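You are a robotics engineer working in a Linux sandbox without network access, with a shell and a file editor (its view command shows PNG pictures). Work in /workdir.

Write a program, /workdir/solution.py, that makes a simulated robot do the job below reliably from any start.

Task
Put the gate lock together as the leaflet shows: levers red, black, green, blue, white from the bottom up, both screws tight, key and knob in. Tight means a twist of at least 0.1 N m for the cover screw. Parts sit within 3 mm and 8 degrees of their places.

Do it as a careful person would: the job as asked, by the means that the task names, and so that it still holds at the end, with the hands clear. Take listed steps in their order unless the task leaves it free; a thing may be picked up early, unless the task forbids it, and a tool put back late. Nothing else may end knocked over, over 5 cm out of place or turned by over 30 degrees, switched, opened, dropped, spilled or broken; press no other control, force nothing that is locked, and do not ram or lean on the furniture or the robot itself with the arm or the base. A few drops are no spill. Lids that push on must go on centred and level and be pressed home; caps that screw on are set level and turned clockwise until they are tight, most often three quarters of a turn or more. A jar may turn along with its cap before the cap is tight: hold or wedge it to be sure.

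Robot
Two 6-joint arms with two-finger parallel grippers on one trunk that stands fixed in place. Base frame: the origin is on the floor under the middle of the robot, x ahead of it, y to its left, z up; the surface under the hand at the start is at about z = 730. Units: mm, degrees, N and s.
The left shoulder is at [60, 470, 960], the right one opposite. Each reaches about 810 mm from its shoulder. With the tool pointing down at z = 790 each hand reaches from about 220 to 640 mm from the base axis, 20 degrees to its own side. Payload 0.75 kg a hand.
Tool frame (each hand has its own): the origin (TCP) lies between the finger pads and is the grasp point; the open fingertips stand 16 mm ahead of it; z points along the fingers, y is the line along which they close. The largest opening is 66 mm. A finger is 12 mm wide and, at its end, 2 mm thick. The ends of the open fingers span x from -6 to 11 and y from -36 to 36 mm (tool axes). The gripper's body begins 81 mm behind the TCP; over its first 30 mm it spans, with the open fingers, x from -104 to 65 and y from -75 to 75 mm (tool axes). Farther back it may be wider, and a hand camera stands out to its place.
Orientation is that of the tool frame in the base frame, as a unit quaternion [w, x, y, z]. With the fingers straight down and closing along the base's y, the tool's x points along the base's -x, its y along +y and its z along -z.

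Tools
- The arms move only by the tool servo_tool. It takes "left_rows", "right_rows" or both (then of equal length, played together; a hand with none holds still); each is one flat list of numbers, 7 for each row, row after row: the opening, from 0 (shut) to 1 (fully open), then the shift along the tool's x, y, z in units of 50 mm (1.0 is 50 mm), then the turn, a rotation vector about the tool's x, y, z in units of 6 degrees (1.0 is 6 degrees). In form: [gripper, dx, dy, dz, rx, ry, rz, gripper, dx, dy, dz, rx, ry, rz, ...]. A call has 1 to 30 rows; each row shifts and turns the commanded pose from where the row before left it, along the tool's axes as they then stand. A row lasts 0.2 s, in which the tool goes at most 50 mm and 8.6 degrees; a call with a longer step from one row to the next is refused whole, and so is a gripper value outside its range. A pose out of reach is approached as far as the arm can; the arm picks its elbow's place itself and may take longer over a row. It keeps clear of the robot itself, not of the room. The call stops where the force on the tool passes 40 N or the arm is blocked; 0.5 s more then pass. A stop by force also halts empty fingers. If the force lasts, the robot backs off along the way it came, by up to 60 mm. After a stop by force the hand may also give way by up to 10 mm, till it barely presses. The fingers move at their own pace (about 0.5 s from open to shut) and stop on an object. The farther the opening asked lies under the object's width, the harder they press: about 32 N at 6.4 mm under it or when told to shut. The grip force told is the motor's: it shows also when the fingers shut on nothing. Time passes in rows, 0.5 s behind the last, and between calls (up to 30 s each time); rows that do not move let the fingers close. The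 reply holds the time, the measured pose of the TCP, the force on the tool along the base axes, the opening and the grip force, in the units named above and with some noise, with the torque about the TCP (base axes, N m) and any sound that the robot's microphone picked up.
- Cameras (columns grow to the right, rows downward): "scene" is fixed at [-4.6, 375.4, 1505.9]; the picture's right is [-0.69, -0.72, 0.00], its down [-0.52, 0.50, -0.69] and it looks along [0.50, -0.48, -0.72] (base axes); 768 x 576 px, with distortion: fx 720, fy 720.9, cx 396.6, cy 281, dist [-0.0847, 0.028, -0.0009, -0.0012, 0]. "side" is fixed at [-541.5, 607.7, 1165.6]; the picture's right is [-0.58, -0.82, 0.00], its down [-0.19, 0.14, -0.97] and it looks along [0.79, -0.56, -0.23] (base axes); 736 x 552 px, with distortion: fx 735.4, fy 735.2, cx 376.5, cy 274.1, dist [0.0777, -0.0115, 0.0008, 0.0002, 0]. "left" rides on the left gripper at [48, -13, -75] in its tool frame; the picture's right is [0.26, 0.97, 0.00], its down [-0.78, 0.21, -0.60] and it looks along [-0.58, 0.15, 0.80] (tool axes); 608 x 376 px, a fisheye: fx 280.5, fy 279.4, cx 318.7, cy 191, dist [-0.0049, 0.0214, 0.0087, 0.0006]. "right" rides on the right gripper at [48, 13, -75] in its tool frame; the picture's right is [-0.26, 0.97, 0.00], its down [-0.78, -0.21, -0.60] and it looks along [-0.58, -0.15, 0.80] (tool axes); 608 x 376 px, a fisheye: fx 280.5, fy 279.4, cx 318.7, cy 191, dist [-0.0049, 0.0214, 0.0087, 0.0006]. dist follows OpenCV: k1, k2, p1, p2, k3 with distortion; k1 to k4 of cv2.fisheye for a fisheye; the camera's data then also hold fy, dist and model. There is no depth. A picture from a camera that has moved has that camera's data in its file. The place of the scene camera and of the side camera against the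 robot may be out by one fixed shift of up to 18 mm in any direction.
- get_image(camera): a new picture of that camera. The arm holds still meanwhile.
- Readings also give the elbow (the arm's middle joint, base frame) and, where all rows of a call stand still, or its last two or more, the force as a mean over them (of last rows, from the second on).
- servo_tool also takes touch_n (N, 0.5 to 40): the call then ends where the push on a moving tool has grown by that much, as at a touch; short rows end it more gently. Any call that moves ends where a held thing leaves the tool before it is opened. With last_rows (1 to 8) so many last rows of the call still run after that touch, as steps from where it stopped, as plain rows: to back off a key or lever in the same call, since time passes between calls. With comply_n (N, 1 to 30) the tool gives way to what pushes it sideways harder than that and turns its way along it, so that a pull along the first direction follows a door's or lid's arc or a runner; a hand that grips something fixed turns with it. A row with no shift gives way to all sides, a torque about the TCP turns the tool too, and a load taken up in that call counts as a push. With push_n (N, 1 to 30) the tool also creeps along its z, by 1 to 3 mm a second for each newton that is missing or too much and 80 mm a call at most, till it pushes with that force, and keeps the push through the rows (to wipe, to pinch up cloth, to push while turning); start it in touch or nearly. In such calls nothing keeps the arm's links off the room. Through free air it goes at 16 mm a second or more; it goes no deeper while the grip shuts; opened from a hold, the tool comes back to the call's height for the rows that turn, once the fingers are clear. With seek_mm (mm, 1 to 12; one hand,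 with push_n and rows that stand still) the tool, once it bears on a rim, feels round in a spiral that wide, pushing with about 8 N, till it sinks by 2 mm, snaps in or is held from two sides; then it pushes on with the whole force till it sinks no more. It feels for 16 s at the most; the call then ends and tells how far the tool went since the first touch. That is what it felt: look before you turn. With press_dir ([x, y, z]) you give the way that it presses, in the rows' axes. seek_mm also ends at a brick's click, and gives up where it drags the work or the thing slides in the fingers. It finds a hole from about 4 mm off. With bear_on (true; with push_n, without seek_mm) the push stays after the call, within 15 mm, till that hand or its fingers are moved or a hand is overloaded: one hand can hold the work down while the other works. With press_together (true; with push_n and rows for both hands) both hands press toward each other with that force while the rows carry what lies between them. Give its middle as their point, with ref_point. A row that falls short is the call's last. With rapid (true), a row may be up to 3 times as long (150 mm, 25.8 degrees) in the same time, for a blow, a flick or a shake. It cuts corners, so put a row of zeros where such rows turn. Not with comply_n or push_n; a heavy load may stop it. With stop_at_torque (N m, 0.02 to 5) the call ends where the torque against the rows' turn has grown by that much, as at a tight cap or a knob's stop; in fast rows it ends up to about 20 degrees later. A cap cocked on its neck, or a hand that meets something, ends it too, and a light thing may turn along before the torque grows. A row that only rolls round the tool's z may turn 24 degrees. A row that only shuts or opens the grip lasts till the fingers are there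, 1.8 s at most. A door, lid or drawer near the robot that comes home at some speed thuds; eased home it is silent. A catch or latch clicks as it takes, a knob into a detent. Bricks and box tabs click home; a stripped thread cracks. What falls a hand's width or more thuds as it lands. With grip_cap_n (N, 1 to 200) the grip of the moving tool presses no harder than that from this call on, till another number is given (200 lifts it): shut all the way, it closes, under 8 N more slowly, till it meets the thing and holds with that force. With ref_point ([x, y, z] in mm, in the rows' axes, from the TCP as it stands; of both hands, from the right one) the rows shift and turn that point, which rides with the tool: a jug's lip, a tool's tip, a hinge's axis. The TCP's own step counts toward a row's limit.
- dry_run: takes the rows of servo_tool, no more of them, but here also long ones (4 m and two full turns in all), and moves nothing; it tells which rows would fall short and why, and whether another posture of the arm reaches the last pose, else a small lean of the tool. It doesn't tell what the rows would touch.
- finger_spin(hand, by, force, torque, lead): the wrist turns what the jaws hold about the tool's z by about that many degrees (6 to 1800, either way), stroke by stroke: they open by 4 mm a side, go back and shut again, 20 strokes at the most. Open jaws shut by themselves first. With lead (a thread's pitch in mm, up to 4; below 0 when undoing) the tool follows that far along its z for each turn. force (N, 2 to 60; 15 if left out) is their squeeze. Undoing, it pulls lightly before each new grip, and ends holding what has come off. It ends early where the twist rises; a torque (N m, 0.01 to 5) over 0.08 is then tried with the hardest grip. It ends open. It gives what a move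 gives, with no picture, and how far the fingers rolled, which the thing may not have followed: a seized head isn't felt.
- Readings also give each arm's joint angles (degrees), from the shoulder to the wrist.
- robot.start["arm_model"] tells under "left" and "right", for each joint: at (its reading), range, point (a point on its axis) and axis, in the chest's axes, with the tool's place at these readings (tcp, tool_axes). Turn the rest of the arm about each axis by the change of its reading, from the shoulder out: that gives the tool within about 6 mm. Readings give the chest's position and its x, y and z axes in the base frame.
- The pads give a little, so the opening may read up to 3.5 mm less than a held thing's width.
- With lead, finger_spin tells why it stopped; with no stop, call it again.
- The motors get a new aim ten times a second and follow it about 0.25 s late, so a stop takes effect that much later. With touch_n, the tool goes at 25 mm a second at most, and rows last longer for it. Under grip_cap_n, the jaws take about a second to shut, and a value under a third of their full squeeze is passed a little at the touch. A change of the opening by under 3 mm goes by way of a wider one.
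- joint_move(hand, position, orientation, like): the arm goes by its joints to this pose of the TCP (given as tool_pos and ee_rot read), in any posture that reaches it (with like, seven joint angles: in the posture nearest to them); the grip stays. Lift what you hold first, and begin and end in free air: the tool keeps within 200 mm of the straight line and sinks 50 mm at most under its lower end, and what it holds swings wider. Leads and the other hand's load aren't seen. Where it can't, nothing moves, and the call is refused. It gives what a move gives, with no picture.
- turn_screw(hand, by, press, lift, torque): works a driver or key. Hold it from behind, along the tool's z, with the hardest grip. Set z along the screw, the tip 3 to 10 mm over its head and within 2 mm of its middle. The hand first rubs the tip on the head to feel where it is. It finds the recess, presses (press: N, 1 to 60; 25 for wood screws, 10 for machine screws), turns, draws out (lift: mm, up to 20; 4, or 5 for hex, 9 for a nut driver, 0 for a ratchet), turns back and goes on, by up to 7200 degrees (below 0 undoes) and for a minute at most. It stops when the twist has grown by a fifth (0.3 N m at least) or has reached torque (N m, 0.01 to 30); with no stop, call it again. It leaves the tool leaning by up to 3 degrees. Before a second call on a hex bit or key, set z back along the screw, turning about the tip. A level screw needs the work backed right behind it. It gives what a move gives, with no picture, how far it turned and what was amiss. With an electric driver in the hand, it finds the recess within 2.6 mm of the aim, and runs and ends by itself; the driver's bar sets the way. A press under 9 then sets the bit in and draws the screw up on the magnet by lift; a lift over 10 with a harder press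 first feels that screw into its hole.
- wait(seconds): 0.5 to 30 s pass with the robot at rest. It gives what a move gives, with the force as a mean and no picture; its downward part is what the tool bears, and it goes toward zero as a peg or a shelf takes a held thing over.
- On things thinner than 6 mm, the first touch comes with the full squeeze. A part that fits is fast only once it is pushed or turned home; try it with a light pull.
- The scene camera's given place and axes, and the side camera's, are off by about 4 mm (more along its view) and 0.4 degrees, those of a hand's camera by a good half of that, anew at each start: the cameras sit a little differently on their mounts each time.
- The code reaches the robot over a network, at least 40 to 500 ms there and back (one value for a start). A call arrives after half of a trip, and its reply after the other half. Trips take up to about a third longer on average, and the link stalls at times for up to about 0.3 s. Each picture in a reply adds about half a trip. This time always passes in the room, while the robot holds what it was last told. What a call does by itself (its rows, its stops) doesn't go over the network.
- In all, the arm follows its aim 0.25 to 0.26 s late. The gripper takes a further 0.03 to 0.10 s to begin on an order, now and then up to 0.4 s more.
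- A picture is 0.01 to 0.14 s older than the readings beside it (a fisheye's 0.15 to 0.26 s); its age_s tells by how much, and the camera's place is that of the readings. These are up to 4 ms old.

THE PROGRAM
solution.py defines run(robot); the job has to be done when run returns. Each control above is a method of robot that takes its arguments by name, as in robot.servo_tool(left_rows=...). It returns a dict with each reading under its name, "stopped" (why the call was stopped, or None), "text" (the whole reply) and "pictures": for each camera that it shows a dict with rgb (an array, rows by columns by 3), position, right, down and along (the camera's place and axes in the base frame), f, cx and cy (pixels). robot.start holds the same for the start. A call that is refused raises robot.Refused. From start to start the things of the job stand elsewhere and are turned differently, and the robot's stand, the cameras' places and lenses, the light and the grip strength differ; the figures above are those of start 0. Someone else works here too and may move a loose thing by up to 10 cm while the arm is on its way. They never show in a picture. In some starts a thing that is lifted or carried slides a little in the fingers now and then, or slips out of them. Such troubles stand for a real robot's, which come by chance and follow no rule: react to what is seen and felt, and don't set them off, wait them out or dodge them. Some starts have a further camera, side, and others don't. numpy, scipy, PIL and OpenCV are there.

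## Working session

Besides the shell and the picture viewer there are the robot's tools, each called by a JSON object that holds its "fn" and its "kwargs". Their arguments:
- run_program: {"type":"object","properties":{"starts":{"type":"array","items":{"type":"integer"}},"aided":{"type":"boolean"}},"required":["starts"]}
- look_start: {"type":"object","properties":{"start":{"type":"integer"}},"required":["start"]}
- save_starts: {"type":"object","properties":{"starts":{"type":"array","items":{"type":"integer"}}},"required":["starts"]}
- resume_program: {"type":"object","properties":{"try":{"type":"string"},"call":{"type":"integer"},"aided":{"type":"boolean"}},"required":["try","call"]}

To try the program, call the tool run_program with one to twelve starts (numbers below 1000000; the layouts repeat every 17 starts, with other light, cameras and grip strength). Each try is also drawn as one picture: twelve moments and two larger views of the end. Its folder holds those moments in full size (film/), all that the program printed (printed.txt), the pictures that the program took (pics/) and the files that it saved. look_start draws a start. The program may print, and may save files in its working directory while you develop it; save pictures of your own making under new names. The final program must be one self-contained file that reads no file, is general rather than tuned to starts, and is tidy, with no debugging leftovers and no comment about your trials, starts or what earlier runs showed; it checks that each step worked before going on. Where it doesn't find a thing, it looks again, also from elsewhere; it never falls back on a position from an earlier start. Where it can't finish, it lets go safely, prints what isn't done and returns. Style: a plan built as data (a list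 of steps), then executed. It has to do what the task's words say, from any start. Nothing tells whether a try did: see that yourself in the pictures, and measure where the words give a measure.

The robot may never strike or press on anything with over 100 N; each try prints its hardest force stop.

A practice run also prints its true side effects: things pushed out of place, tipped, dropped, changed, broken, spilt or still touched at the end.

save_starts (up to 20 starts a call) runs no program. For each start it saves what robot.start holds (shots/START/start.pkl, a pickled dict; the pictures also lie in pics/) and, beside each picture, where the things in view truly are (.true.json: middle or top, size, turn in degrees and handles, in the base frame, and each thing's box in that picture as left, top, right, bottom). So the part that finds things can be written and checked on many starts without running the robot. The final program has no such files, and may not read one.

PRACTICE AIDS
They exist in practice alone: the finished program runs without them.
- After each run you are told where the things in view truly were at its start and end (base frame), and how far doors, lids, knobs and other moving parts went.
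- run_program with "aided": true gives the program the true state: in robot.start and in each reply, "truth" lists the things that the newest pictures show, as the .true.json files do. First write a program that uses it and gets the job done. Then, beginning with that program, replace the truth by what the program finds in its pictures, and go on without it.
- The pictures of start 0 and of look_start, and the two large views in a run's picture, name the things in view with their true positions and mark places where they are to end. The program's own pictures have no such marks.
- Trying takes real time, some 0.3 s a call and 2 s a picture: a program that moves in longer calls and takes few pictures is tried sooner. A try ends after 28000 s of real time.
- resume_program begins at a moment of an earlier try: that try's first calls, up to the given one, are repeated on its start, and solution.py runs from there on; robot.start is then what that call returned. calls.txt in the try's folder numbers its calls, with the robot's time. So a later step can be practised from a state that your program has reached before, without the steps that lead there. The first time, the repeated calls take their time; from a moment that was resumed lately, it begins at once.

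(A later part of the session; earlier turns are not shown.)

```bash
cd /workdir; cat src/30_vision.py src/50_arm.py
```

```text
# ---------------------------------------------------------------- pictures and edge fitting

def sample(image, pixels):
    pixels = pixels.astype(np.float32)
    return cv2.remap(image, pixels[..., 0], pixels[..., 1], cv2.INTER_LINEAR, borderMode=cv2.BORDER_REPLICATE)


class Picture:
    """A fisheye picture from a hand, with the arm's state when it was taken."""

    def __init__(self, arm, data):
        self.arm, self.q, self.width = arm, arm.q.copy(), arm.width
        self.rgb = data["rgb"]
        self.focal, self.centre = np.array([data["f"], data["fy"]]), np.array([data["cx"], data["cy"]])
        self.distortion = data["dist"]
        self.image = cv2.GaussianBlur(np.sqrt(self.rgb.astype(np.float32) + 6) * 16, (0, 0), 0.6)
        self.responses = None
        self.update()

    def update(self):
        """Take over the arm's newest calibration."""
        self.tool = self.arm.true_pose(self.q)
        self.pose = self.tool @ self.arm.mount
        self.eye = self.pose[:3, 3]

    def project(self, points):
        local = (points - self.eye) @ self.pose[:3, :3]
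        radius = np.hypot(local[..., 0], local[..., 1]) + 1e-9
        theta = np.arctan2(radius, local[..., 2])
        t, (k1, k2, k3, k4) = theta * theta, self.distortion
        scale = theta * (1 + t * (k1 + t * (k2 + t * (k3 + t * k4)))) / radius
        return local[..., :2] * scale[..., None] * self.focal + self.centre

    def rays(self, pixels):
        flat = (pixels - self.centre) / self.focal
        radius = np.linalg.norm(flat, axis=-1) + 1e-9
        grid = np.linspace(0, 1.4, 60)
        theta = np.interp(radius, grid * np.polyval([*self.distortion[::-1], 1], grid * grid), grid)
        local = np.concatenate([flat * (np.sin(theta) / radius)[..., None], np.cos(theta)[..., None]], -1)
        return local @ self.pose[:3, :3].T

    def inside(self, pixels):
        height, width = self.rgb.shape[:2]
        u, v = pixels[..., 0], pixels[..., 1]
        return (u > 3) & (u < width - 4) & (v > 3) & (v < height - 4) & (np.hypot(u - width / 2, v - height / 2) < 295)

    def fingers(self):
        return [(FINGER_SHADOWS[side], self.tool @ shift(y=side * self.width / 2)) for side in (-1, 1)]

    def hidden(self, points, solids):
        """Which points lie behind one of the (shape, pose) pairs."""
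        covered = np.zeros(len(points), bool)
        for shape, pose in solids:
            eye, local = apply(inv(pose), self.eye), apply(inv(pose), points)
            rays, middle = unit(local - eye), shape.middle - eye
            near = ~covered & (np.linalg.norm(np.cross(rays, middle), axis=1) < shape.radius)
            if near.any():
                covered[near] = shape.hides(eye, local[near])
        return covered

    def outline(self, shape, pose, solids):
        """The visible edge points of a shape: in space, in the picture, their normals and their weights."""
        index = shape.seen_edges(apply(inv(pose), self.eye))
        index = index[(shape.lengths[index] > 0) & self.inside(self.project(apply(pose, shape.points[index])))]
        index = index[~self.hidden(apply(pose, shape.points[index]), solids)]
        points = apply(pose, shape.points[index])
        pixels = self.project(points)
        along = (self.project(points + 0.1 * shape.tangents[index] @ pose[:3, :3].T) - pixels) * 10
        weights = np.minimum(np.linalg.norm(along, axis=1) * shape.lengths[index], 4)
        return points, pixels, unit(along)[:, ::-1] * (1, -1), weights

    def gradients(self, points, pivot):
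        """How the points move in the picture with a twist about the pivot: n x 2 x 6."""
        pixels = self.project(points)
        moves = np.stack([(self.project(points + 0.01 * axis) - pixels) * 100 for axis in pivot[:3, :3].T], -1)
        return np.concatenate([moves, np.radians(np.cross(apply(inv(pivot), points)[:, None], moves))], -1)

    def nearest_edges(self, pixels, normals, reach):
        """For each point, how far along its normal the likeliest edge lies, and how clear it is."""
        steps = np.arange(-reach - 1.5, reach + 1.51, 0.5)
        lines = pixels[:, None] + normals[:, None] * steps[:, None]
        along = normals[:, None, ::-1] * (1, -1)
        profile = sum(sample(self.image, lines + k * along) for k in (-1, 0, 1)) / 3
        slope = np.linalg.norm(profile[:, 2:] - profile[:, :-2], axis=2) / math.sqrt(3)
        before, here, after, steps = slope[:, :-2], slope[:, 1:-1], slope[:, 2:], steps[2:-2]
        peak = (here >= after) & (here > before) & (here > 1.25)
        best = (peak * (here / (here + 5)) ** 2 * np.exp(-0.5 * (steps / (0.6 * reach)) ** 2)).argmax(1)
        at = np.arange(len(pixels)), best
        a, b, c = before[at], here[at], after[at]
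        return steps[best] + 0.5 * np.clip(0.5 * (a - c) / (a - 2 * b + c - 1e-6), -1, 1), peak[at] * b * b / (b * b + 6)

    def edge_response(self, level):
        """Edge strength in twelve directions, spread widely (level 0) to not at all (level 2)."""
        if self.responses is None:
            gx, gy = (cv2.Sobel(self.image, cv2.CV_32F, *d, scale=1 / 8) for d in ((1, 0), (0, 1)))
            mean = np.full((1, 3), 1 / 3)
            cos, sin = cv2.transform(gx * gx - gy * gy, mean), cv2.transform(2 * gx * gy, mean)
            size = cv2.magnitude(cos, sin) + 1e-6
            maps = [np.maximum(cos * math.cos(a) + sin * math.sin(a), 0) ** 2 / (size * (size + 9))
                    for a in np.arange(12) * np.pi / 6]
            self.responses = [np.stack([cv2.GaussianBlur(cv2.dilate(m, np.ones((r + 1, r + 1))), (0, 0), 0.5 + r / 2)
                                        for m in maps]) for r in (4, 2, 0)]
        return self.responses[level]


@dataclass
class Fit:
    pose: np.ndarray
    score: float = 0.0              # share of the model's visible edges that the pictures bear out
    support: float = 0.0            # their length in pixels
    information: np.ndarray = None  # about the pivot


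@dataclass
class Guess:
    """A shape at a pose that may be off by sigma (mm, degrees) in the pivot's axes."""
    shape: Shape
    pose: np.ndarray
    pivot: np.ndarray
    sigma: tuple
    solids: list = field(default_factory=list)
    behind_fingers: bool = True

    def moved(self, x):
        return self.pivot @ twist(x) @ inv(self.pivot) @ self.pose

    def outline(self, picture, x):
        solids = self.solids + (picture.fingers() if self.behind_fingers else [])
        return picture.outline(self.shape, self.moved(x), solids)

    def refine(self, pictures, x=np.zeros(6), reaches=(4, 3, 2, 2)):
        """Pull the model's edges onto the nearest ones in the pictures."""
        prior = np.diag(1 / np.array(self.sigma, float) ** 2)
        for reach in reaches:
            rows = []
            for picture in pictures:
                points, pixels, normals, lengths = self.outline(picture, x)
                if len(points) >= 8:
                    pivot = frame(self.pivot[:3, :3], apply(self.pivot, x[:3]))
                    slopes = np.einsum("nk,nkj->nj", normals, picture.gradients(points, pivot))
                    rows.append((slopes, lengths, *picture.nearest_edges(pixels, normals, reach)))
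            if not rows:
                return Fit(self.pose)
            slopes, lengths, offsets, clarity = map(np.concatenate, zip(*rows))
            step = np.zeros(6)
            for width in (0.7, 0.45, 0.3):
                misfit = (offsets - slopes @ step) / (width * reach)
                weights = clarity * lengths * (2 / reach / (1 + misfit**2)) ** 2
                information = slopes.T @ (slopes * weights[:, None])
                step = np.linalg.solve(information + prior, slopes.T @ (weights * offsets) - prior @ x)
            x = np.r_[x[:3] + step[:3], untwist(twist(step) @ twist(x))[3:]]
        support = clarity * lengths @ np.exp(-0.5 * ((offsets - slopes @ step) / 0.6) ** 2)
        return Fit(self.moved(x), support / lengths.sum(), support, information)

    def search(self, pictures, tries=2000, keep=3):
        """Try many poses around the guess against the edge maps, and refine the best few."""
        random, sigma = np.random.default_rng(0), np.array(self.sigma, float)
        views, metric = [], np.zeros((6, 6))
        for picture in pictures:
            points, pixels, normals, lengths = self.outline(picture, np.zeros(6))
            if len(points) >= 8:
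                some = random.permutation(len(points))[:max(60, 160 // len(pictures))]
                moves, normals = picture.gradients(points[some], self.pivot), normals[some]
                direction = np.round(np.arctan2(normals[:, 1], normals[:, 0]) * 12 / np.pi).astype(int) % 12
                views.append((picture, pixels[some] + 0.5, moves, direction, lengths[some] * len(points) / len(some)))
                slopes = np.einsum("nk,nkj->nj", normals, moves)
                metric += slopes.T @ slopes / len(some)
        if not views:
            return Fit(self.pose)
        metric /= len(views)

        def rate(xs, level):
            total = 0
            for picture, pixels, moves, direction, lengths in views:
                response = picture.edge_response(level)
                u, v = (np.clip(pixels[:, k] + xs @ moves[:, k].T, 0, response.shape[2 - k] - 1).astype(int)
                        for k in (0, 1))
                total = total + response[direction, v, u] @ lengths
            return total / sum(view[4].sum() for view in views) - 0.004 * ((xs / sigma) ** 2).sum(1)

        xs = random.normal(size=(tries, 6)) * sigma
        xs[0] = 0
        xs = xs[np.argsort(-rate(xs, 0))[:40]]
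        for level, spread in ((0, 3), (0, 2), (1, 1.5), (1, 1), (2, 0.6)):
            scatter = np.linalg.cholesky(np.linalg.inv(metric * 3 / spread**2 + np.diag(2 / sigma**2)))
            near = xs[:, None] + random.normal(size=(len(xs), 40, 6)) @ scatter.T
            near[:, 0] = xs
            rates = rate(near.reshape(-1, 6), level).reshape(len(xs), -1)
            xs = near[np.arange(len(xs)), rates.argmax(1)][np.argsort(-rates.max(1))]
        distinct = []
        for x in xs:
            if all((x - other) @ metric @ (x - other) > 2 for other in distinct):
                distinct.append(x)
        return max((self.refine(pictures, x) for x in distinct[:keep]), key=lambda fit: fit.score)


# ---------------------------------------------------------------- the arms

OPENING = 66.0
# Unknown errors of an arm: joint zeros, give under load, the hand's seat and the shoulder's place.
ERROR_SIGMA = np.r_[1.5, 1.5, 1.5, 3, 3, 3, 0.01, 0.6, 0.6, 1, 1, 0.01, 0.4, 0.4, 0.4, 0.2, 0.2, 0.2, 2, 2, 3]


def joint_twists(hand, q):
    """The twist that a degree of each joint gives (6 x 6, base axes), and the weight that each bears."""
    frames = joint_frames(hand, q)
    axes = np.array([f[:3, k] for f, k in zip(frames, JOINT_AXES)])
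    places = np.array([f[:3, 3] for f in frames[:6]])
    masses = ((1, 0.35, places[2]), (3, 0.35, places[4]), (5, 0.8, apply(frames[6], (0, 0, -120))))
    levers = sum(mass * (np.arange(6) <= last)[:, None] * (place - places) for last, mass, place in masses)
    load = (levers[:, 0] * axes[:, 1] - levers[:, 1] * axes[:, 0]) / 600
    return np.r_[np.radians(np.cross(places, axes)).T, axes.T], load


class Lag:
    """A Kalman filter for how far the soft joints trail their aim.

    Its state: each joint's friction, sag and drift, and how far the robot's own aim lies from ours.
    """
    FRICTION = np.array([0.18, 0.22, 0.2, 0.14, 0.26, 0.12])
    SAG = np.array([0.0, 1.25, 0.85, 1.0, 1.0, 0.0])

    def __init__(self, hand):
        self.hand = hand
        self.state = np.r_[np.ones(6), -self.SAG, np.zeros(12)]
        self.covariance = np.diag(np.r_[np.full(6, 0.2), np.full(6, 0.2), np.full(6, 0.1), np.zeros(6)] ** 2)

    def terms(self, q, direction):
        twists, load = joint_twists(self.hand, q)
        friction = direction * (self.FRICTION + 0.6 * np.abs(load))
        steady = np.linalg.solve(twists.T @ twists + 1e-3 * np.eye(6), twists.T)
        return np.c_[np.diag(friction), np.diag(load), np.eye(6), steady]

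    def predict(self, q, direction):
        return self.terms(q, direction) @ self.state

    def lose_aim(self, q):
        """The robot's aim is only known to within the joints' friction."""
        spread = joint_twists(self.hand, q)[0] * (0.1, 0.3, 0.2, 0.1, 0.15, 0.1)
        self.state[18:], self.covariance[18:], self.covariance[:, 18:] = 0, 0, 0
        self.covariance[18:, 18:] = spread @ spread.T

    def drift(self, share):
        self.covariance[12:18, 12:18] += share * np.diag([0.03, 0.12, 0.12, 0.1, 0.1, 0.1]) ** 2

    def learn(self, q, direction, lag, moving, turned):
        terms = self.terms(q, direction)[moving]
        jitter = terms[:, 18:] @ adjoint(forward(self.hand, q)) * np.repeat([0.5, 0.2 if turned else 0.02], 3)
        spread = self.covariance @ terms.T
        gain = spread @ np.linalg.inv(terms @ spread + jitter @ jitter.T + 0.03**2 * np.eye(len(terms)))
        self.state += gain @ np.clip(lag[moving] - terms @ self.state, -1, 1)
        self.covariance -= gain @ spread.T


class Arm:
    """One arm. Joint angles are as the readings tell them; poses are true ones, after calibration."""

    def __init__(self, robot, hand):
        self.robot, self.hand = robot, hand
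        self.errors = np.zeros(len(ERROR_SIGMA))
        self.read(robot.start)
        self.given_mount = inv(forward(hand, self.q)) @ self.camera_pose(robot.start["pictures"][hand])
        self.mount = self.given_mount
        self.opening, self.held = OPENING, None
        self.lag = Lag(hand)
        self.direction = np.array([0, 0.5, 0.5, 0, 0, 0])
        self.guess_aim()

    @staticmethod
    def camera_pose(data):
        axes = Rotation.from_matrix(np.array([data["right"], data["down"], data["along"]]).T)
        return frame(axes.as_matrix(), data["position"])

    def read(self, reply):
        """The joint readings are coarse; the tool's position refines them."""
        q = np.delete(np.array(reply[self.hand + "_joint angles"], float), 2)
        pose = forward(self.hand, q)
        slopes = (adjoint(shift(*-pose[:3, 3])) @ joint_twists(self.hand, q)[0])[:3]
        misfit = np.array(reply[self.hand + "_tool_pos"]) - pose[:3, 3]
        self.q = q + slopes.T @ np.linalg.solve(slopes @ slopes.T + 2 * np.eye(3), misfit)
        self.width = reply[self.hand + "_width"]
        self.force = np.array(reply[self.hand + "_force"])
        self.reply = reply

    def look(self):
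        data = self.robot.get_image(camera=self.hand)["pictures"][self.hand]
        self.q = inverse(self.hand, self.camera_pose(data) @ inv(self.given_mount))
        return Picture(self, data)

    def true_pose(self, q):
        e = self.errors
        bent = q + e[:6] + e[6:12] * joint_twists(self.hand, q)[1]
        return shift(*e[18:]) @ forward(self.hand, bent) @ twist(e[12:18])

    def error_twists(self, q):
        """The twist of the tool that each of the errors gives, in base axes."""
        twists, load = joint_twists(self.hand, q)
        return np.c_[twists, twists * load, adjoint(self.true_pose(q)), np.eye(6)[:, :3]]

    @property
    def pose(self):
        return self.true_pose(self.q)

    def joints(self, pose):
        e = self.errors
        bent = inverse(self.hand, shift(*-e[18:]) @ pose @ inv(twist(e[12:18])))
        return bent - e[:6] - e[6:12] * joint_twists(self.hand, bent - e[:6])[1]

    def offset_to(self, pose):
        return pose[:3, 3] - self.pose[:3, 3]

    def aim_for(self, q):
        return q + self.lag.predict(q, self.direction)

    def guess_aim(self):
        self.lag.lose_aim(self.q)
        self.aim = self.aim_for(self.q)

    def send(self, aims, rest=0, **options):
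        """Play joint aims as rows of the tool. Returns why the robot stopped, or None."""
        rows = []
        for aim in aims:
            step = np.round(untwist(inv(forward(self.hand, self.aim)) @ forward(self.hand, aim)), 6)
            rows.append([self.opening / OPENING, *step[:3] / 50, *step[3:] / 6])
            self.aim = aim
        rows += [[self.opening / OPENING] + [0] * 6] * rest
        for k in range(0, len(rows), 30):
            flat = [float(value) for row in rows[k:k + 30] for value in row]
            self.read(self.robot.servo_tool(**{self.hand + "_rows": flat}, **options))
            if self.reply["stopped"]:
                self.direction = np.zeros(6)
                self.guess_aim()
                break
        return self.reply["stopped"]

    def follow(self, path, pace=48, rest=0):
        """Go through joint angles at pace mm a row, taking up each joint's friction where it turns back."""
        start, q, aims, run = self.q, self.q, [], np.zeros(6)
        for goal in path:
            change = goal - q
            direction = np.where(np.abs(change) > 0.03, np.sign(change), self.direction)
            run = np.where(direction == self.direction, run, 0) + change
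            self.direction = direction
            aims += self.rows_between(aims[-1] if aims else self.aim, q, goal, pace)
            q = goal
        stopped = self.send(aims, rest)
        if not stopped:
            self.lag.drift(min(1.0, 0.03 + np.abs(self.q - start).max() / 30))
            moving = (run + self.q - q) * self.direction > 0.1
            self.lag.learn(self.q, self.direction, self.aim - self.q, moving, turned=True)
        return stopped

    def rows_between(self, aim, start, goal, pace):
        poses = [forward(self.hand, q) for q in (start, goal)]
        count = max(1, math.ceil(np.linalg.norm(poses[1][:3, 3] - poses[0][:3, 3]) / pace - 0.01))
        first, last = self.aim_for(start), self.aim_for(goal)
        while True:
            aims = list(np.linspace(first, last, count + 1)[1:])
            poses = [forward(self.hand, q) for q in [aim] + aims]
            steps = np.array([untwist(inv(a) @ b) for a, b in zip(poses, poses[1:])])
            over = np.maximum(np.linalg.norm(steps[:, :3], axis=1) / 49, np.linalg.norm(steps[:, 3:], axis=1) / 8.5)
            if over.max() <= 1:
                return aims
            if count > 2 and over[0] > 1 > 1.5 * over[1:].max():
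                middle = (aim + first) / 2
                return [middle] + self.rows_between(middle, start, goal, pace)
            count = max(count + 1, int(count * over[1:].max(initial=1)))

    def line(self, *poses, **options):
        """Move along straight lines through the poses."""
        path, here = [], self.pose
        for pose in poses:
            step = untwist(inv(here) @ pose)
            count = max(1, math.ceil(np.linalg.norm(step[:3]) / 45))
            path += [self.joints(here @ twist(step * k / count)) for k in range(1, count + 1)]
            here = pose
        return self.follow(path, **options)

    def glide(self, *offsets, pace=10, rest=0):
        """Shift the aim through these offsets without turning it, which the arm follows most exactly."""
        here, aim, start = self.pose, forward(self.hand, self.aim), self.q
        places = [forward(self.hand, self.joints(shift(*offset) @ here))[:3, 3] for offset in ((0, 0, 0), *offsets)]
        steps = [np.linspace(a, b, math.ceil(np.linalg.norm(b - a) / pace + 1e-6) + 1)[1:] - places[0]
                 for a, b in zip(places, places[1:])]
        stopped = self.send([inverse(self.hand, shift(*step) @ aim) for step in np.concatenate(steps)], rest)
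        self.direction = np.where(np.abs(self.q - start) > 0.1, np.sign(self.q - start), self.direction)
        return stopped

    def stride(self, pose):
        """A step back from a pose. Coming in along it, each joint turns the way that it will on going down."""
        outward = unit(wrist_reach(self.hand, pose) * (1, 1, 0))
        stretching = np.sign(wrist_reach(self.hand, pose)[2] - 5)
        return 4 * UP + 0.6 * stretching * outward + 1.0 * np.cross(UP, outward)

    def grip(self, opening):
        self.opening = float(np.clip(opening, 0, OPENING))
        return self.send([], rest=1)
```

```bash
cd /workdir; cat src/55_calibration.py src/60_parts.py src/70_scene.py src/75_routes.py
```

```text
# ---------------------------------------------------------------- calibration

UNEXPLAINED = np.array([0.3, 0.3, 0.3, 0.2, 0.2, 0.2])   # what the arm's model leaves over, at the tool


def seat_camera(arm, pictures):
    """Find where the camera sits on the hand, from the fingers in its pictures."""
    fingers, shifts = finger_pair(pictures[0].width), []
    for picture in pictures:
        guess = Guess(fingers, picture.tool, picture.pose, (2, 2, 3, 0.2, 0.2, 0.2), behind_fingers=False)
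        fit = guess.refine([picture], reaches=(16, 12, 8, 5, 3, 2, 2))
        shifts.append((fit.score, untwist(inv(fit.pose) @ picture.pose @ inv(arm.given_mount))))
    best = max(score for score, _ in shifts)
    arm.mount = twist(np.median([x for score, x in shifts if score > 0.85 * best], 0)) @ arm.given_mount


@dataclass(eq=False)
class Landmark:
    """A thing while it lies level at a known height and isn't moved."""
    pose: np.ndarray


class Calibration:
    """Least squares over all sightings of landmarks, for the arms' errors and the landmarks' places."""

    def __init__(self, arms):
        self.arms, self.sightings = list(arms), []
        self.covariance = np.diag(np.tile(ERROR_SIGMA, len(self.arms)) ** 2)

    def columns(self, arm):
        return np.arange(len(ERROR_SIGMA)) + self.arms.index(arm) * len(ERROR_SIGMA)

    def doubt(self, picture, pose):
        """How far off a thing at this pose may seem in the picture, in its own axes."""
        slopes = adjoint(inv(pose)) @ picture.arm.error_twists(picture.q)
        columns = self.columns(picture.arm)
        return np.sqrt(np.diag(slopes @ self.covariance[np.ix_(columns, columns)] @ slopes.T)
                       + adjoint(inv(pose) @ picture.tool) ** 2 @ UNEXPLAINED**2)

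    def add(self, picture, landmark, fit):
        seen, information = inv(picture.tool) @ fit.pose, fit.information / 4
        carry = adjoint(seen)
        slack = carry.T @ np.diag(UNEXPLAINED**-2) @ carry
        weight = information - information @ np.linalg.solve(information + slack, information)
        self.sightings.append((picture.arm, picture.q, landmark, seen, weight))

    def solve(self, rounds=2):
        landmarks = list(dict.fromkeys(sighting[2] for sighting in self.sightings))
        count, level = len(self.covariance), [0, 1, 5]
        prior = np.r_[np.tile(ERROR_SIGMA, len(self.arms)) ** -2, np.full(3 * len(landmarks), 1e-4)]
        for _ in range(rounds):
            errors = np.concatenate([arm.errors for arm in self.arms] + [np.zeros(3 * len(landmarks))])
            rows = []
            for arm, q, landmark, seen, weight in self.sightings:
                back = inv(landmark.pose)
                rows.append((np.r_[self.columns(arm), count + 3 * landmarks.index(landmark) + np.arange(3)],
                             np.c_[adjoint(back) @ arm.error_twists(q), -np.eye(6)[:, level]],
                             untwist(back @ arm.true_pose(q) @ seen), weight))
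            step = None
            for _ in range(4):
                normal, gradient = np.diag(prior), prior * errors
                for columns, slopes, misfit, weight in rows:
                    left = np.zeros(6) if step is None else misfit + slopes @ step[columns]
                    weighted = slopes.T @ weight / (1 + left @ weight @ left / 12)
                    normal[np.ix_(columns, columns)] += weighted @ slopes
                    gradient[columns] += weighted @ misfit
                step = -np.linalg.solve(normal, gradient)
            for arm in self.arms:
                arm.errors = arm.errors + step[self.columns(arm)]
            for landmark, (x, y, yaw) in zip(landmarks, step[count:].reshape(-1, 3)):
                landmark.pose = landmark.pose @ shift(x, y) @ turn("z", yaw)
        self.covariance = np.linalg.inv(normal)[:count, :count]


# ---------------------------------------------------------------- parts and how to hold them

FINGERTIP = shift(3.8, 0, 16)      # the middle of the fingers' end edges, in the tool's axes
ANY_TURN = tuple(range(0, 360, 15))


@dataclass
class Grasp:
    pose: np.ndarray    # of the tool, in the part's axes
    width: float
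    cost: float


def grasps(point, width, azimuths=(0, 180), leans=(-20, -10, 0, 10, 20, 28, 35, 42, 50), floor=0.0, best=5):
    """Fingertips at a point of the part; at azimuth 0 they close along its y and lean toward its x."""
    x, y, z = point
    return [Grasp(shift(x, y, max(z, floor + 5 * abs(math.sin(math.radians(lean))))) @ turn("z", azimuth)
                  @ turn("y", -lean) @ DOWN @ inv(FINGERTIP), width, (abs(lean - best) / 20) ** 3)
            for azimuth in azimuths for lean in leans]


@dataclass(eq=False)
class Thing:
    name: str
    shape: Shape
    grasps: list = field(default_factory=list)
    turns: tuple = (0,)             # turns about its z that leave it the same
    heights: tuple = (0,)           # over the table, where it may stand at the start
    holder: object = None           # the arm or the thing that carries it
    local: np.ndarray = None        # its pose on the holder, else in the base frame
    landmark: Landmark = None

    @property
    def pose(self):
        return self.local if self.holder is None else self.holder.pose @ self.local

    def put(self, pose, holder=None):
        self.holder = holder
        self.local = pose if holder is None else inv(holder.pose) @ pose


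LEVERS = {"red": (5.9, -2), "black": (1.4, -7), "green": (4.4, -4), "blue": (2.8, -8), "white": (7.3, -3)}


def lock_parts():
    return [
        Thing("case", CASE),
        Thing("cover", COVER, grasps((-18, 32, 4.5), 32, (30, 210), floor=3.4), heights=(14,)),
        Thing("bolt", BOLT, grasps((31, 0, 15), 25.4)),
        Thing("latch", LATCH, grasps((37, 0, 17), 17.5)),
        *(Thing(colour + " lever", lever(*form), grasps((12, 0, 0), 30), heights=(14,))
          for colour, form in LEVERS.items()),
        Thing("knob", KNOB, grasps((0, 0, 54), 46, range(0, 90, 15), best=20), (0, 90, 180, 270), (0, 6)),
        Thing("key", KEY, grasps((0, 0, 78), 6, (90, 270)), heights=(6,)),
        Thing("follower", FOLLOWER, grasps((0, 0, 19), 20.4, range(0, 360, 15))),
        Thing("ring", RING, grasps((0, 0, 4), 18.4, (0,), floor=1.5), ANY_TURN),
        *(Thing(name, SCREW, grasps((0, 0, 20), 11, (0,)), ANY_TURN) for name in ("first screw", "second screw"))]


def hand_points(width):
    """Points on the fingers and the gripper's body, for clearances."""
    tip, root = finger_pieces(1)[0][0][::-1]
    outline = [np.r_[ring, (ring + np.roll(ring, 1, 0))[1::2] / 2] for ring in (tip, root)]
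    finger = np.concatenate([outline[0] + (outline[1] - outline[0]) * d / 73
                             for d in (0, 3, 6, 9, 12, 16, 20, 25, 31, 38, 48, 60, 73)]) + (0, width / 2, 0)
    body = [(x, y, z) for x in (-104, -60, -20, 20, 65) for y in (-75, -38, 0, 38, 75) for z in (-81, -115)]
    camera = [(x, y, -62) for x in (35, 70) for y in (-30, 0, 30)]
    return np.r_[finger, finger * (1, -1, 1), body, camera]


# ---------------------------------------------------------------- the scene

SEEN = 0.42     # the least share of its edges that must show for a thing to count as seen


class Scene:
    """Where everything is, as far as the pictures have shown."""

    def __init__(self, arms):
        self.arms = arms
        self.calibration = Calibration(arms)
        self.things = {thing.name: thing for thing in lock_parts()}

    def solids(self, *but):
        return [(thing.shape, thing.pose) for thing in self.things.values()
                if thing.local is not None and thing not in but]

    def clearance(self, points, solids):
        """The least distance of the points from the solids and the table."""
        least = points[:, 2].min() - TABLE
        for shape, pose in solids:
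            local = apply(inv(pose), points)
            near = local[np.linalg.norm(local - shape.middle, axis=1) < shape.radius + max(least, 0)]
            if len(near):
                least = min(least, shape.distance(near).min())
        return least

    def measure(self, thing, picture, slack):
        """Fit a thing that may be off by slack, or return None."""
        sigma = np.hypot(self.calibration.doubt(picture, thing.pose), slack)
        fit = Guess(thing.shape, thing.pose, thing.pose, sigma, self.solids(thing)).search([picture])
        return fit if fit.score > SEEN and fit.support > 40 else None

    def see(self, thing, picture, slack=(2, 2, 0.3, 0.3, 0.3, 2)):
        """Take a resting thing's pose from a picture, and improve the calibration with it."""
        fit = self.measure(thing, picture, slack)
        if fit is None:
            return False
        seen = inv(picture.tool) @ fit.pose
        if thing.landmark is not None:
            if np.linalg.norm((fit.pose - thing.landmark.pose)[:2, 3]) > 3:
                thing.landmark = Landmark(level(fit.pose, thing.landmark.pose[2, 3]))
            self.calibration.add(picture, thing.landmark, fit)
            self.calibration.solve(1)
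            picture.update()
        thing.put(picture.tool @ seen, thing.holder)
        return True

    def see_held(self, thing, picture):
        """Find how a part lies between the fingers; it may have slid or swung."""
        fits = [Guess(thing.shape, thing.pose, picture.tool @ FINGERTIP, sigma, self.solids(thing)).search([picture])
                for sigma in ((1, 0.4, 1, 1, 2, 1), (4, 0.5, 4, 2, 10, 2))]
        fit = fits[1] if fits[1].score > fits[0].score + 0.04 else fits[0]
        if fit.score > SEEN:
            thing.put(fit.pose, picture.arm)
        return fit.score > SEEN


# ---------------------------------------------------------------- choosing hands, grasps and ways

HOVER = 40          # how far above its grasp a hand looks at a part
RELEASE = 5         # how much wider than the part the fingers open inside the case


@dataclass
class Move:
    """One hand takes a part by a grasp and brings it to a pose."""
    arm: Arm
    grasp: Grasp
    start: np.ndarray
    goal: np.ndarray
    cost: float


class Planner:
    def __init__(self, scene):
        self.scene = scene

    def pose_cost(self, arm, tool, width, solids):
        """How awkward a hand's pose is; infinite where it is out of reach or has no room."""
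        if np.linalg.norm(wrist_reach(arm.hand, tool)) > UPPER_ARM + FOREARM + 10:
            return math.inf
        qs = np.array([arm.joints(raised(tool, by)) for by in (0, HOVER)])
        margin = min((qs - JOINT_LOW).min(), (JOINT_HIGH - qs).min())
        if margin < 3:
            return math.inf
        room = self.scene.clearance(apply(raised(tool, 1.5), hand_points(width + RELEASE)), solids)
        return math.inf if room < 0.3 else 8 / margin + 2 / room + (qs[0, 5] / 150) ** 2

    def best_turn(self, arm, thing, pose, grasp, solids):
        """The cheapest of the equal poses of a part for a grasp, with its cost."""
        poses = [pose @ turn("z", degrees) for degrees in thing.turns]
        costs = [self.pose_cost(arm, pose @ grasp.pose, grasp.width, solids) for pose in poses]
        return min(costs), poses[int(np.argmin(costs))]

    def direct(self, thing, start, goal):
        """The best single move from one pose to another, or None."""
        solids, best = self.scene.solids(thing), None
        for grasp, arm in itertools.product(sorted(thing.grasps, key=lambda grasp: grasp.cost), self.scene.arms):
            if best is not None and grasp.cost > best.cost:
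                break
            cost, first = self.best_turn(arm, thing, start, grasp, solids)
            if cost < math.inf:
                more, last = self.best_turn(arm, thing, goal, grasp, solids)
                if cost + more + grasp.cost < (best.cost if best else math.inf):
                    best = Move(arm, grasp, first, last, cost + more + grasp.cost)
        return best

    def route(self, arm, goal):
        """Joint angles that lead up, across and down to the goal, clear of everything."""
        points = hand_points(arm.width)[::3]
        if arm.held is not None:
            points = np.r_[points, apply(arm.held.local, arm.held.shape.points[::12])]
        solids, ends = self.scene.solids(arm.held), (arm.pose, goal)
        lows = [apply(pose, points)[:, 2].min() for pose in ends]
        for height in range(50, 200, 15):
            tops = [raised(pose, max(0, TABLE + height - low)) for pose, low in zip(ends, lows)]
            across = np.linspace(*(arm.joints(pose) for pose in tops), 14)
            if all(self.scene.clearance(apply(arm.true_pose(q), points), solids) > 14 for q in across):
                break
        up, down = ([arm.joints(raised(pose, by)) for by in np.arange(0, top[2, 3] - pose[2, 3], 30)]
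                    for pose, top in zip(ends, tops))
        return up[1:] + [across[0], across[-1]] + down[::-1]
```

```bash
cd /workdir; cat src/80_skills.py src/90_plan.py dev/harness.py dev/x3.py
```

```text
# ---------------------------------------------------------------- skills

PARKING = {"left": shift(330, 440, 930) @ DOWN, "right": shift(330, -500, 930) @ DOWN}


class Setback(Exception):
    """A step didn't work this time."""


class Hands:
    """Looking, picking and placing, each checked."""

    def __init__(self, robot):
        self.robot = robot
        self.arms = {hand: Arm(robot, hand) for hand in SHOULDERS}
        self.scene = Scene(list(self.arms.values()))
        self.planner = Planner(self.scene)

    def check(self, stopped):
        if stopped:
            raise Setback(stopped)

    def park(self, arm):
        if np.linalg.norm(arm.offset_to(PARKING[arm.hand])) > 60:
            self.check(arm.follow(self.planner.route(arm, PARKING[arm.hand])))

    def travel(self, arm, goal):
        for other in self.scene.arms:
            if other is not arm:
                self.park(other)
        self.check(arm.follow(self.planner.route(arm, goal), rest=1))

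    def line_up(self, arm, goal):
        """Stop two strides short of a pose, with the joints' friction taken up toward it."""
        stride = arm.stride(goal)
        self.check(arm.line(shift(*3.5 * stride) @ goal, shift(*2 * stride) @ goal, pace=20, rest=1))

    def close_in(self, arm, goal):
        """The last two strides, each one making up for what the one before left."""
        for strides in (1, 0):
            self.check(arm.glide(arm.offset_to(goal) + strides * arm.stride(goal)))

    def pick(self, thing, move):
        arm, grasp = move.arm, move.grasp
        thing.put(move.start, thing.holder)
        arm.opening = min(grasp.width + 10, OPENING)
        self.travel(arm, raised(thing.pose @ grasp.pose, HOVER))
        if not self.scene.see(thing, arm.look(), (3, 3, 0.5, 0.5, 0.5, 3)):
            raise Setback(f"the {thing.name} isn't where it was")
        goal = thing.pose @ grasp.pose
        depth = apply(thing.pose, thing.shape.corners)[:, 2].max() - (goal @ FINGERTIP)[2, 3] + 3
        self.line_up(arm, raised(goal, min(depth, 12)))
        self.close_in(arm, raised(goal, min(depth, 12)))
        self.check(arm.glide(arm.offset_to(goal)))
        arm.grip(0)
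        if not -4.5 < arm.width - grasp.width < 2:
            arm.grip(grasp.width + 10)
            arm.line(raised(arm.pose, HOVER))
            raise Setback(f"the fingers missed the {thing.name}")
        local = inv(arm.pose) @ thing.pose
        thing.holder, thing.local = arm, squared_up(local, grasp)
        thing.landmark, arm.held = None, thing
        self.check(arm.line(raised(arm.pose, 5), raised(arm.pose, 45), pace=20, rest=1))
        if not self.scene.see_held(thing, arm.look()):
            raise Setback(f"the {thing.name} doesn't show between the fingers")

    def lower(self, arm, goal):
        """Go straight down to the goal in short steps. Returns how far above it something held the hand up."""
        while True:
            left = -arm.offset_to(goal)[2]
            step = min(left + 2, 8)
            before = arm.pose[2, 3]
            self.check(arm.glide(-step * UP))
            left = -arm.offset_to(goal)[2]
            if left < 0.8 or before - arm.pose[2, 3] < step - 3:
                return left

    def wiggle(self, arm, radius):
        turns = np.linspace(0, 1, 22)[1:]
        spiral = [(radius * t * math.cos(16 * t), radius * t * math.sin(16 * t), 0) for t in turns]
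        self.check(arm.glide(*spiral, (0, 0, 0)))

    def let_go(self, arm, width, pose, holder=None):
        thing = arm.held
        arm.grip(width + RELEASE)
        thing.put(pose, holder)
        arm.held = None
        self.check(arm.line(raised(arm.pose, 4), raised(arm.pose, HOVER), pace=20, rest=1))

    def insert(self, thing, move, step):
        arm, base = move.arm, self.scene.things[step.base]
        seat = inv(base.pose) @ raised(move.goal, -step.drop)

        def tool_at(height):
            return raised(base.pose @ seat @ inv(thing.local), height)

        self.travel(arm, raised(tool_at(step.entry), 16))
        for attempt in range(5):
            self.line_up(arm, tool_at(step.entry + 1.5))
            picture = arm.look()
            if not self.scene.see_held(thing, picture):
                raise Setback(f"the {thing.name} doesn't show between the fingers")
            if not self.scene.see(base, picture):
                raise Setback(f"the {base.name} isn't where it was")
            goal = tool_at(step.entry + 1.5)
            off = untwist(inv(arm.pose) @ shift(*2 * arm.stride(goal)) @ goal)
            if attempt < 2 and (np.linalg.norm(off[:3]) > 3 or np.linalg.norm(off[3:]) > 1):
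                continue
            self.close_in(arm, goal)
            left = self.lower(arm, tool_at(step.drop))
            if left > 1.5:
                self.wiggle(arm, 2.5)
                left = self.lower(arm, tool_at(step.drop))
            if left <= 1.5:
                self.let_go(arm, move.grasp.width, base.pose @ seat, base)
                return
            self.check(arm.line(raised(arm.pose, step.entry + 12 - step.drop - left), free=False))
        raise Setback(f"the {thing.name} won't go in")


def squared_up(local, grasp):
    """A part's pose in the hand once the closing fingers have centred it."""
    x, _, z, _, swing, _ = untwist(inv(FINGERTIP) @ local @ grasp.pose @ FINGERTIP)
    return FINGERTIP @ twist(np.array([x, 0, z, 0, swing, 0])) @ inv(grasp.pose @ FINGERTIP)


# ---------------------------------------------------------------- the plan

@dataclass
class Insert:
    """Set a part into its seat, given in the axes of the case or the cover."""
    part: str
    base: str
    seat: tuple
    entry: float        # how far above the seat it first meets what guides it
    drop: float = 0.0   # how far above the seat it is let go

    def run(self, hands):
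        thing, base = (hands.scene.things[name] for name in (self.part, self.base))
        move = hands.planner.direct(thing, thing.pose, raised(base.pose @ shift(*self.seat), self.drop))
        if move is None:
            raise Setback("no way")
        hands.pick(thing, move)
        hands.insert(thing, move, self)
        picture = move.arm.look()
        hands.scene.see(base, picture)
        hands.scene.see(thing, picture, (1, 1, 1, 1, 1, 2))


PLAN = [
    Insert("bolt", "case", (29.7, -2, 4), 33),
    Insert("ring", "case", (2, -36, 4), 23, 5),
    *(Insert(colour + " lever", "case", (-40, -2, 7.5 + k * LEVER_THICKNESS), 29.5 - k * LEVER_THICKNESS, 1)
      for k, colour in enumerate(LEVERS)),
    Insert("latch", "case", (28.8, 44.8, 4), 25, 9),
    Insert("follower", "case", (-18, 32, 0.6), 25),
    Insert("cover", "case", (0, 0, 29), 8),
    Insert("first screw", "cover", (-68, 43, -3), 5.6),
    Insert("second screw", "cover", (66, -43, -3), 5.6),
    Insert("key", "cover", (2, -36, -16), 18.6),
    Insert("knob", "cover", (-18, 32, -19.3), 32),
]
import pickle, sys, types, time, os, io, traceback
np.set_printoptions(precision=2,suppress=True,linewidth=200)
LOG=[]; STATE={'calls':0}
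_m=types.ModuleType('solmod'); sys.modules['solmod']=_m
for _k,_v in list(globals().items()):
    if isinstance(_v,type) and _v.__module__==__name__:
        _v.__module__='solmod'; setattr(_m,_k,_v)
class Proxy:
    def __init__(s,r): s.r=r; s.start=r.start; s.Refused=r.Refused; s.truth={}; s.note(r.start); s.t=r.start.get('time',0)
    def note(s,r):
        t=r.get('truth')
        if t is None: return
        s.last=t['things'] if isinstance(t,dict) else t
        for x in s.last:
            k=x['name']
            if k=='cover screw': k=next(n for n in ('cover screw','cover screw2','x') if n=='x' or n not in s.truth or np.linalg.norm(np.array(s.truth[n]['centre'])-x['centre'])<5)
            s.truth[k]=x
    def __getattr__(s,n):
        def f(**k):
            r=getattr(s.r,n)(**k); STATE['calls']+=1; s.t=r.get('time',s.t)
            if n=='get_image': s.note(r)
            if n not in('get_image','servo_tool') or r.get('stopped') or 'sound' in r.get('text',''):
                dbg('  !!',n,STATE['calls'],r.get('stopped'),[l for l in r.get('text','').split('\n') if not l.startswith(('left_','right_','chest','time'))])
            return r
        return f
DBG=open('dbg.txt','w')
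def dbg(*a): print(*a,file=DBG,flush=True)
def shape_name(sh):
    for k,v in globals().items():
        if v is sh: return k
    return next((t.name for t in HANDS.scene.things.values() if t.shape is sh),'?')
_search=Guess.search
def search(self,pictures,*a,**k):
    f=_search(self,pictures,*a,**k)
    if len(pictures)==1 and STATE.get('log'):
        p=pictures[0]; n=shape_name(self.shape)
        LOG.append(dict(call=STATE['calls'],name=n,rgb=p.rgb,pose=p.pose,tool=p.tool,width=p.width,hand=p.arm.hand,guess=self.pose,pivot=self.pivot,sigma=self.sigma,solids=[(shape_name(a),b) for a,b in self.solids],fit=f.pose,score=f.score))
        dbg(f'   #{len(LOG)-1} c{STATE["calls"]} {n} {f.score:.2f}/{f.support:.0f}',untwist(inv(self.pivot)@f.pose@inv(self.pose)@self.pivot))
    return f
Guess.search=search
def wrap(cls,name,after):
    g=getattr(cls,name)
    def f(self,*a,**k):
        r=g(self,*a,**k); after(self,r,*a,**k); return r
    setattr(cls,name,f)
wrap(Hands,'close_in',lambda s,r,arm,goal:dbg('  close_in',-arm.offset_to(goal),untwist(inv(goal)@arm.pose)[3:]))
wrap(Hands,'line_up',lambda s,r,arm,goal:dbg('  line_up',-arm.offset_to(goal)-2*arm.stride(goal),untwist(inv(goal)@arm.pose)[3:]))
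wrap(Hands,'lower',lambda s,r,arm,goal,*a,**k:dbg('  lower',-arm.offset_to(goal),arm.force))
wrap(Hands,'wiggle',lambda s,r,arm,*a:dbg('  wiggle',arm.pose[:3,3],arm.force))
wrap(Arm,'grip',lambda s,r,o:dbg('  grip',s.hand,round(o,1),'->',s.width,s.reply[s.hand+'_finger_force']))
class Pk(pickle.Pickler):
    def persistent_id(s,o):
        if isinstance(o,Proxy): return 'robot'
class Upk(pickle.Unpickler):
    def persistent_load(s,i): return ROBOT
def checkpoint(k):
    b=io.BytesIO(); sc=HANDS.scene
    st=dict(calls=STATE['calls'],arms={h:{a:v for a,v in vars(x).items() if a not in('robot','held','reply')} for h,x in HANDS.arms.items()},
        things={n:(t.holder and getattr(t.holder,'name',None),t.local,t.landmark,isinstance(t.holder,Arm) and t.holder.hand) for n,t in sc.things.items()},
        sight=[(a.hand,*r) for a,*r in sc.calibration.sightings],cov=sc.calibration.covariance,extra={a:v for a,v in vars(sc).items() if a not in('arms','things','calibration','pictures')})
    pickle.dump(st,open(f'ck{k}.pkl','wb'))
def restore(path):
    st=pickle.load(open(path,'rb')); sc=HANDS.scene; STATE['calls']=st['calls']
    for h,d in st['arms'].items(): vars(HANDS.arms[h]).update(d)
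    for n,(holder,local,lm,hand) in st['things'].items():
        if n not in sc.things: continue
        t=sc.things[n]; t.holder=HANDS.arms[hand] if hand else holder and sc.things[holder]; t.local=local; t.landmark=lm
        if hand: HANDS.arms[hand].held=t
    sc.calibration.sightings=[(HANDS.arms[h],*r) for h,*r in st['sight']]; sc.calibration.covariance=st['cov']; vars(sc).update(st['extra'])
def truth_poses(T):
    out={}
    M={'lock case':('case',(0,0)),'dead bolt':('bolt',(0,0)),'bevelled latch':('latch',(0,-6)),'brass ward ring':('ring',(0,0)),
       'brass follower':('follower',(-2.7,0)),'lock cover plate':('cover',(0,0)),'gate key':('key',(0,0)),'brass door knob':('knob',(0,0)),
       'cover screw':('first screw',(0,0)),'cover screw2':('second screw',(0,0))}
    for c in LEVERS: M[c+'-marked lock lever']=(c+' lever',(27.5,-LEVERS[c][0]/2))
    for k,(n,o) in M.items():
        if k in T:
            t=T[k]; z=t['foot_top_z'][0] if n!='cover' else t['centre'][2]-7
            out[n]=shift(*t['centre'][:2],z)@turn('z',t['yaw'])@shift(-o[0],-o[1])
    return out
def begin(robot,resume=None):
    global HANDS,ROBOT
    ROBOT=Proxy(robot)
    if resume: ROBOT.start=pickle.load(open(os.path.dirname(resume)+'/start.pkl','rb'))
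    pickle.dump(ROBOT.start,open('start.pkl','wb'))
    HANDS=Hands(ROBOT)
    if resume: restore(resume)
    return HANDS
def finish():
    pickle.dump(LOG,open('fits.pkl','wb')); print('cpu',round(time.process_time()))
CALLS=[]
_send=Arm.send
def send(self,aims,rest=0,**o):
    a0,q0,t0=self.aim.copy(),self.q.copy(),self.robot.t
    r=_send(self,aims,rest,**o)
    CALLS.append(dict(call=STATE['calls'],hand=self.hand,aim0=a0,q0=q0,aims=np.array(aims),rest=rest,q=self.q.copy(),t0=t0,t=self.robot.t,force=self.force,held=self.held and self.held.name,stopped=r,pose=self.pose,tag=STATE.get('tag'),torque=self.reply[self.hand+'_wrist_torque']))
    return r
Arm.send=send
_finish=finish
def finish(): pickle.dump(CALLS,open('calls.pkl','wb')); _finish()
RESUME=None; FIRST=0; LAST=10
VIEWS={'left':[(400,100,0,15),(450,160,30,15),(550,220,30,0),(350,330,0,15)],
       'right':[(300,-20,0,15),(500,-200,0,15),(500,-260,60,15),(500,-440,60,15),(300,-560,90,15)]}
def aided_survey(H):
    sc=H.scene; P=[Picture(a,H.robot.start['pictures'][h]) for h,a in H.arms.items()]
    a=H.arms['right']; a.follow([a.joints(shift(380,-330,960)@DOWN)])
    for h,a in H.arms.items():
        for x,y,yaw,lean in VIEWS[h]:
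            a.follow([a.joints(shift(x,y,960)@turn('z',yaw)@turn('y',lean)@DOWN)],rest=1); P.append(a.look())
        seat_camera(a,[p for p in P if p.arm is a])
    for p in P: p.update()
    TP=truth_poses(H.robot.truth); cal=sc.calibration
    for n,p in TP.items():
        t=sc.things[n]; t.put(p)
        if n not in('cover','knob','key'): t.landmark=Landmark(p)
    names=['case']+[c+' lever' for c in LEVERS]+['bolt','latch']
    for n in names:
        t=sc.things[n]
        for p in P:
            lm=t.landmark; g=Guess(t.shape,lm.pose,lm.pose,np.hypot(cal.doubt(p,lm.pose),[1,1,.2,.2,.2,1]))
            if g.outline(p,np.zeros(6))[3].sum()<200: continue
            f=g.search([p])
            if f.score>0.5:
                cal.add(p,lm,f)
                if n=='case':
                    cal.solve(1)
                    for q in P: q.update()
        cal.solve(1)
        for q in P: q.update()
    for n,t in sc.things.items():
        if n in names: t.put(t.landmark.pose)
        else:
            f=Guess(t.shape,t.pose,t.pose,(4,4,.3,.3,.3,1) if n!='cover' else (4,4,3,4,4,1)).search(P); t.put(f.pose); dbg(n,f.score,untwist(inv(TP[n])@f.pose))
            if t.landmark: t.landmark=Landmark(level(f.pose,t.landmark.pose[2,3]))
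def run(robot):
    H=begin(robot,RESUME)
    try:
        if not RESUME: aided_survey(H)
        STATE['log']=True
        for k,st in list(enumerate(PLAN))[FIRST:LAST]:
            checkpoint(k); print(k,st.part,'call',STATE['calls'],'t',H.robot.t); dbg('STEP',k,st.part,STATE['calls'],H.robot.t)
            st.run(H)
        checkpoint(LAST); print('end',STATE['calls'])
    except Setback as e: print('setback',e)
    except Exception: print(traceback.format_exc())
    finish()
```

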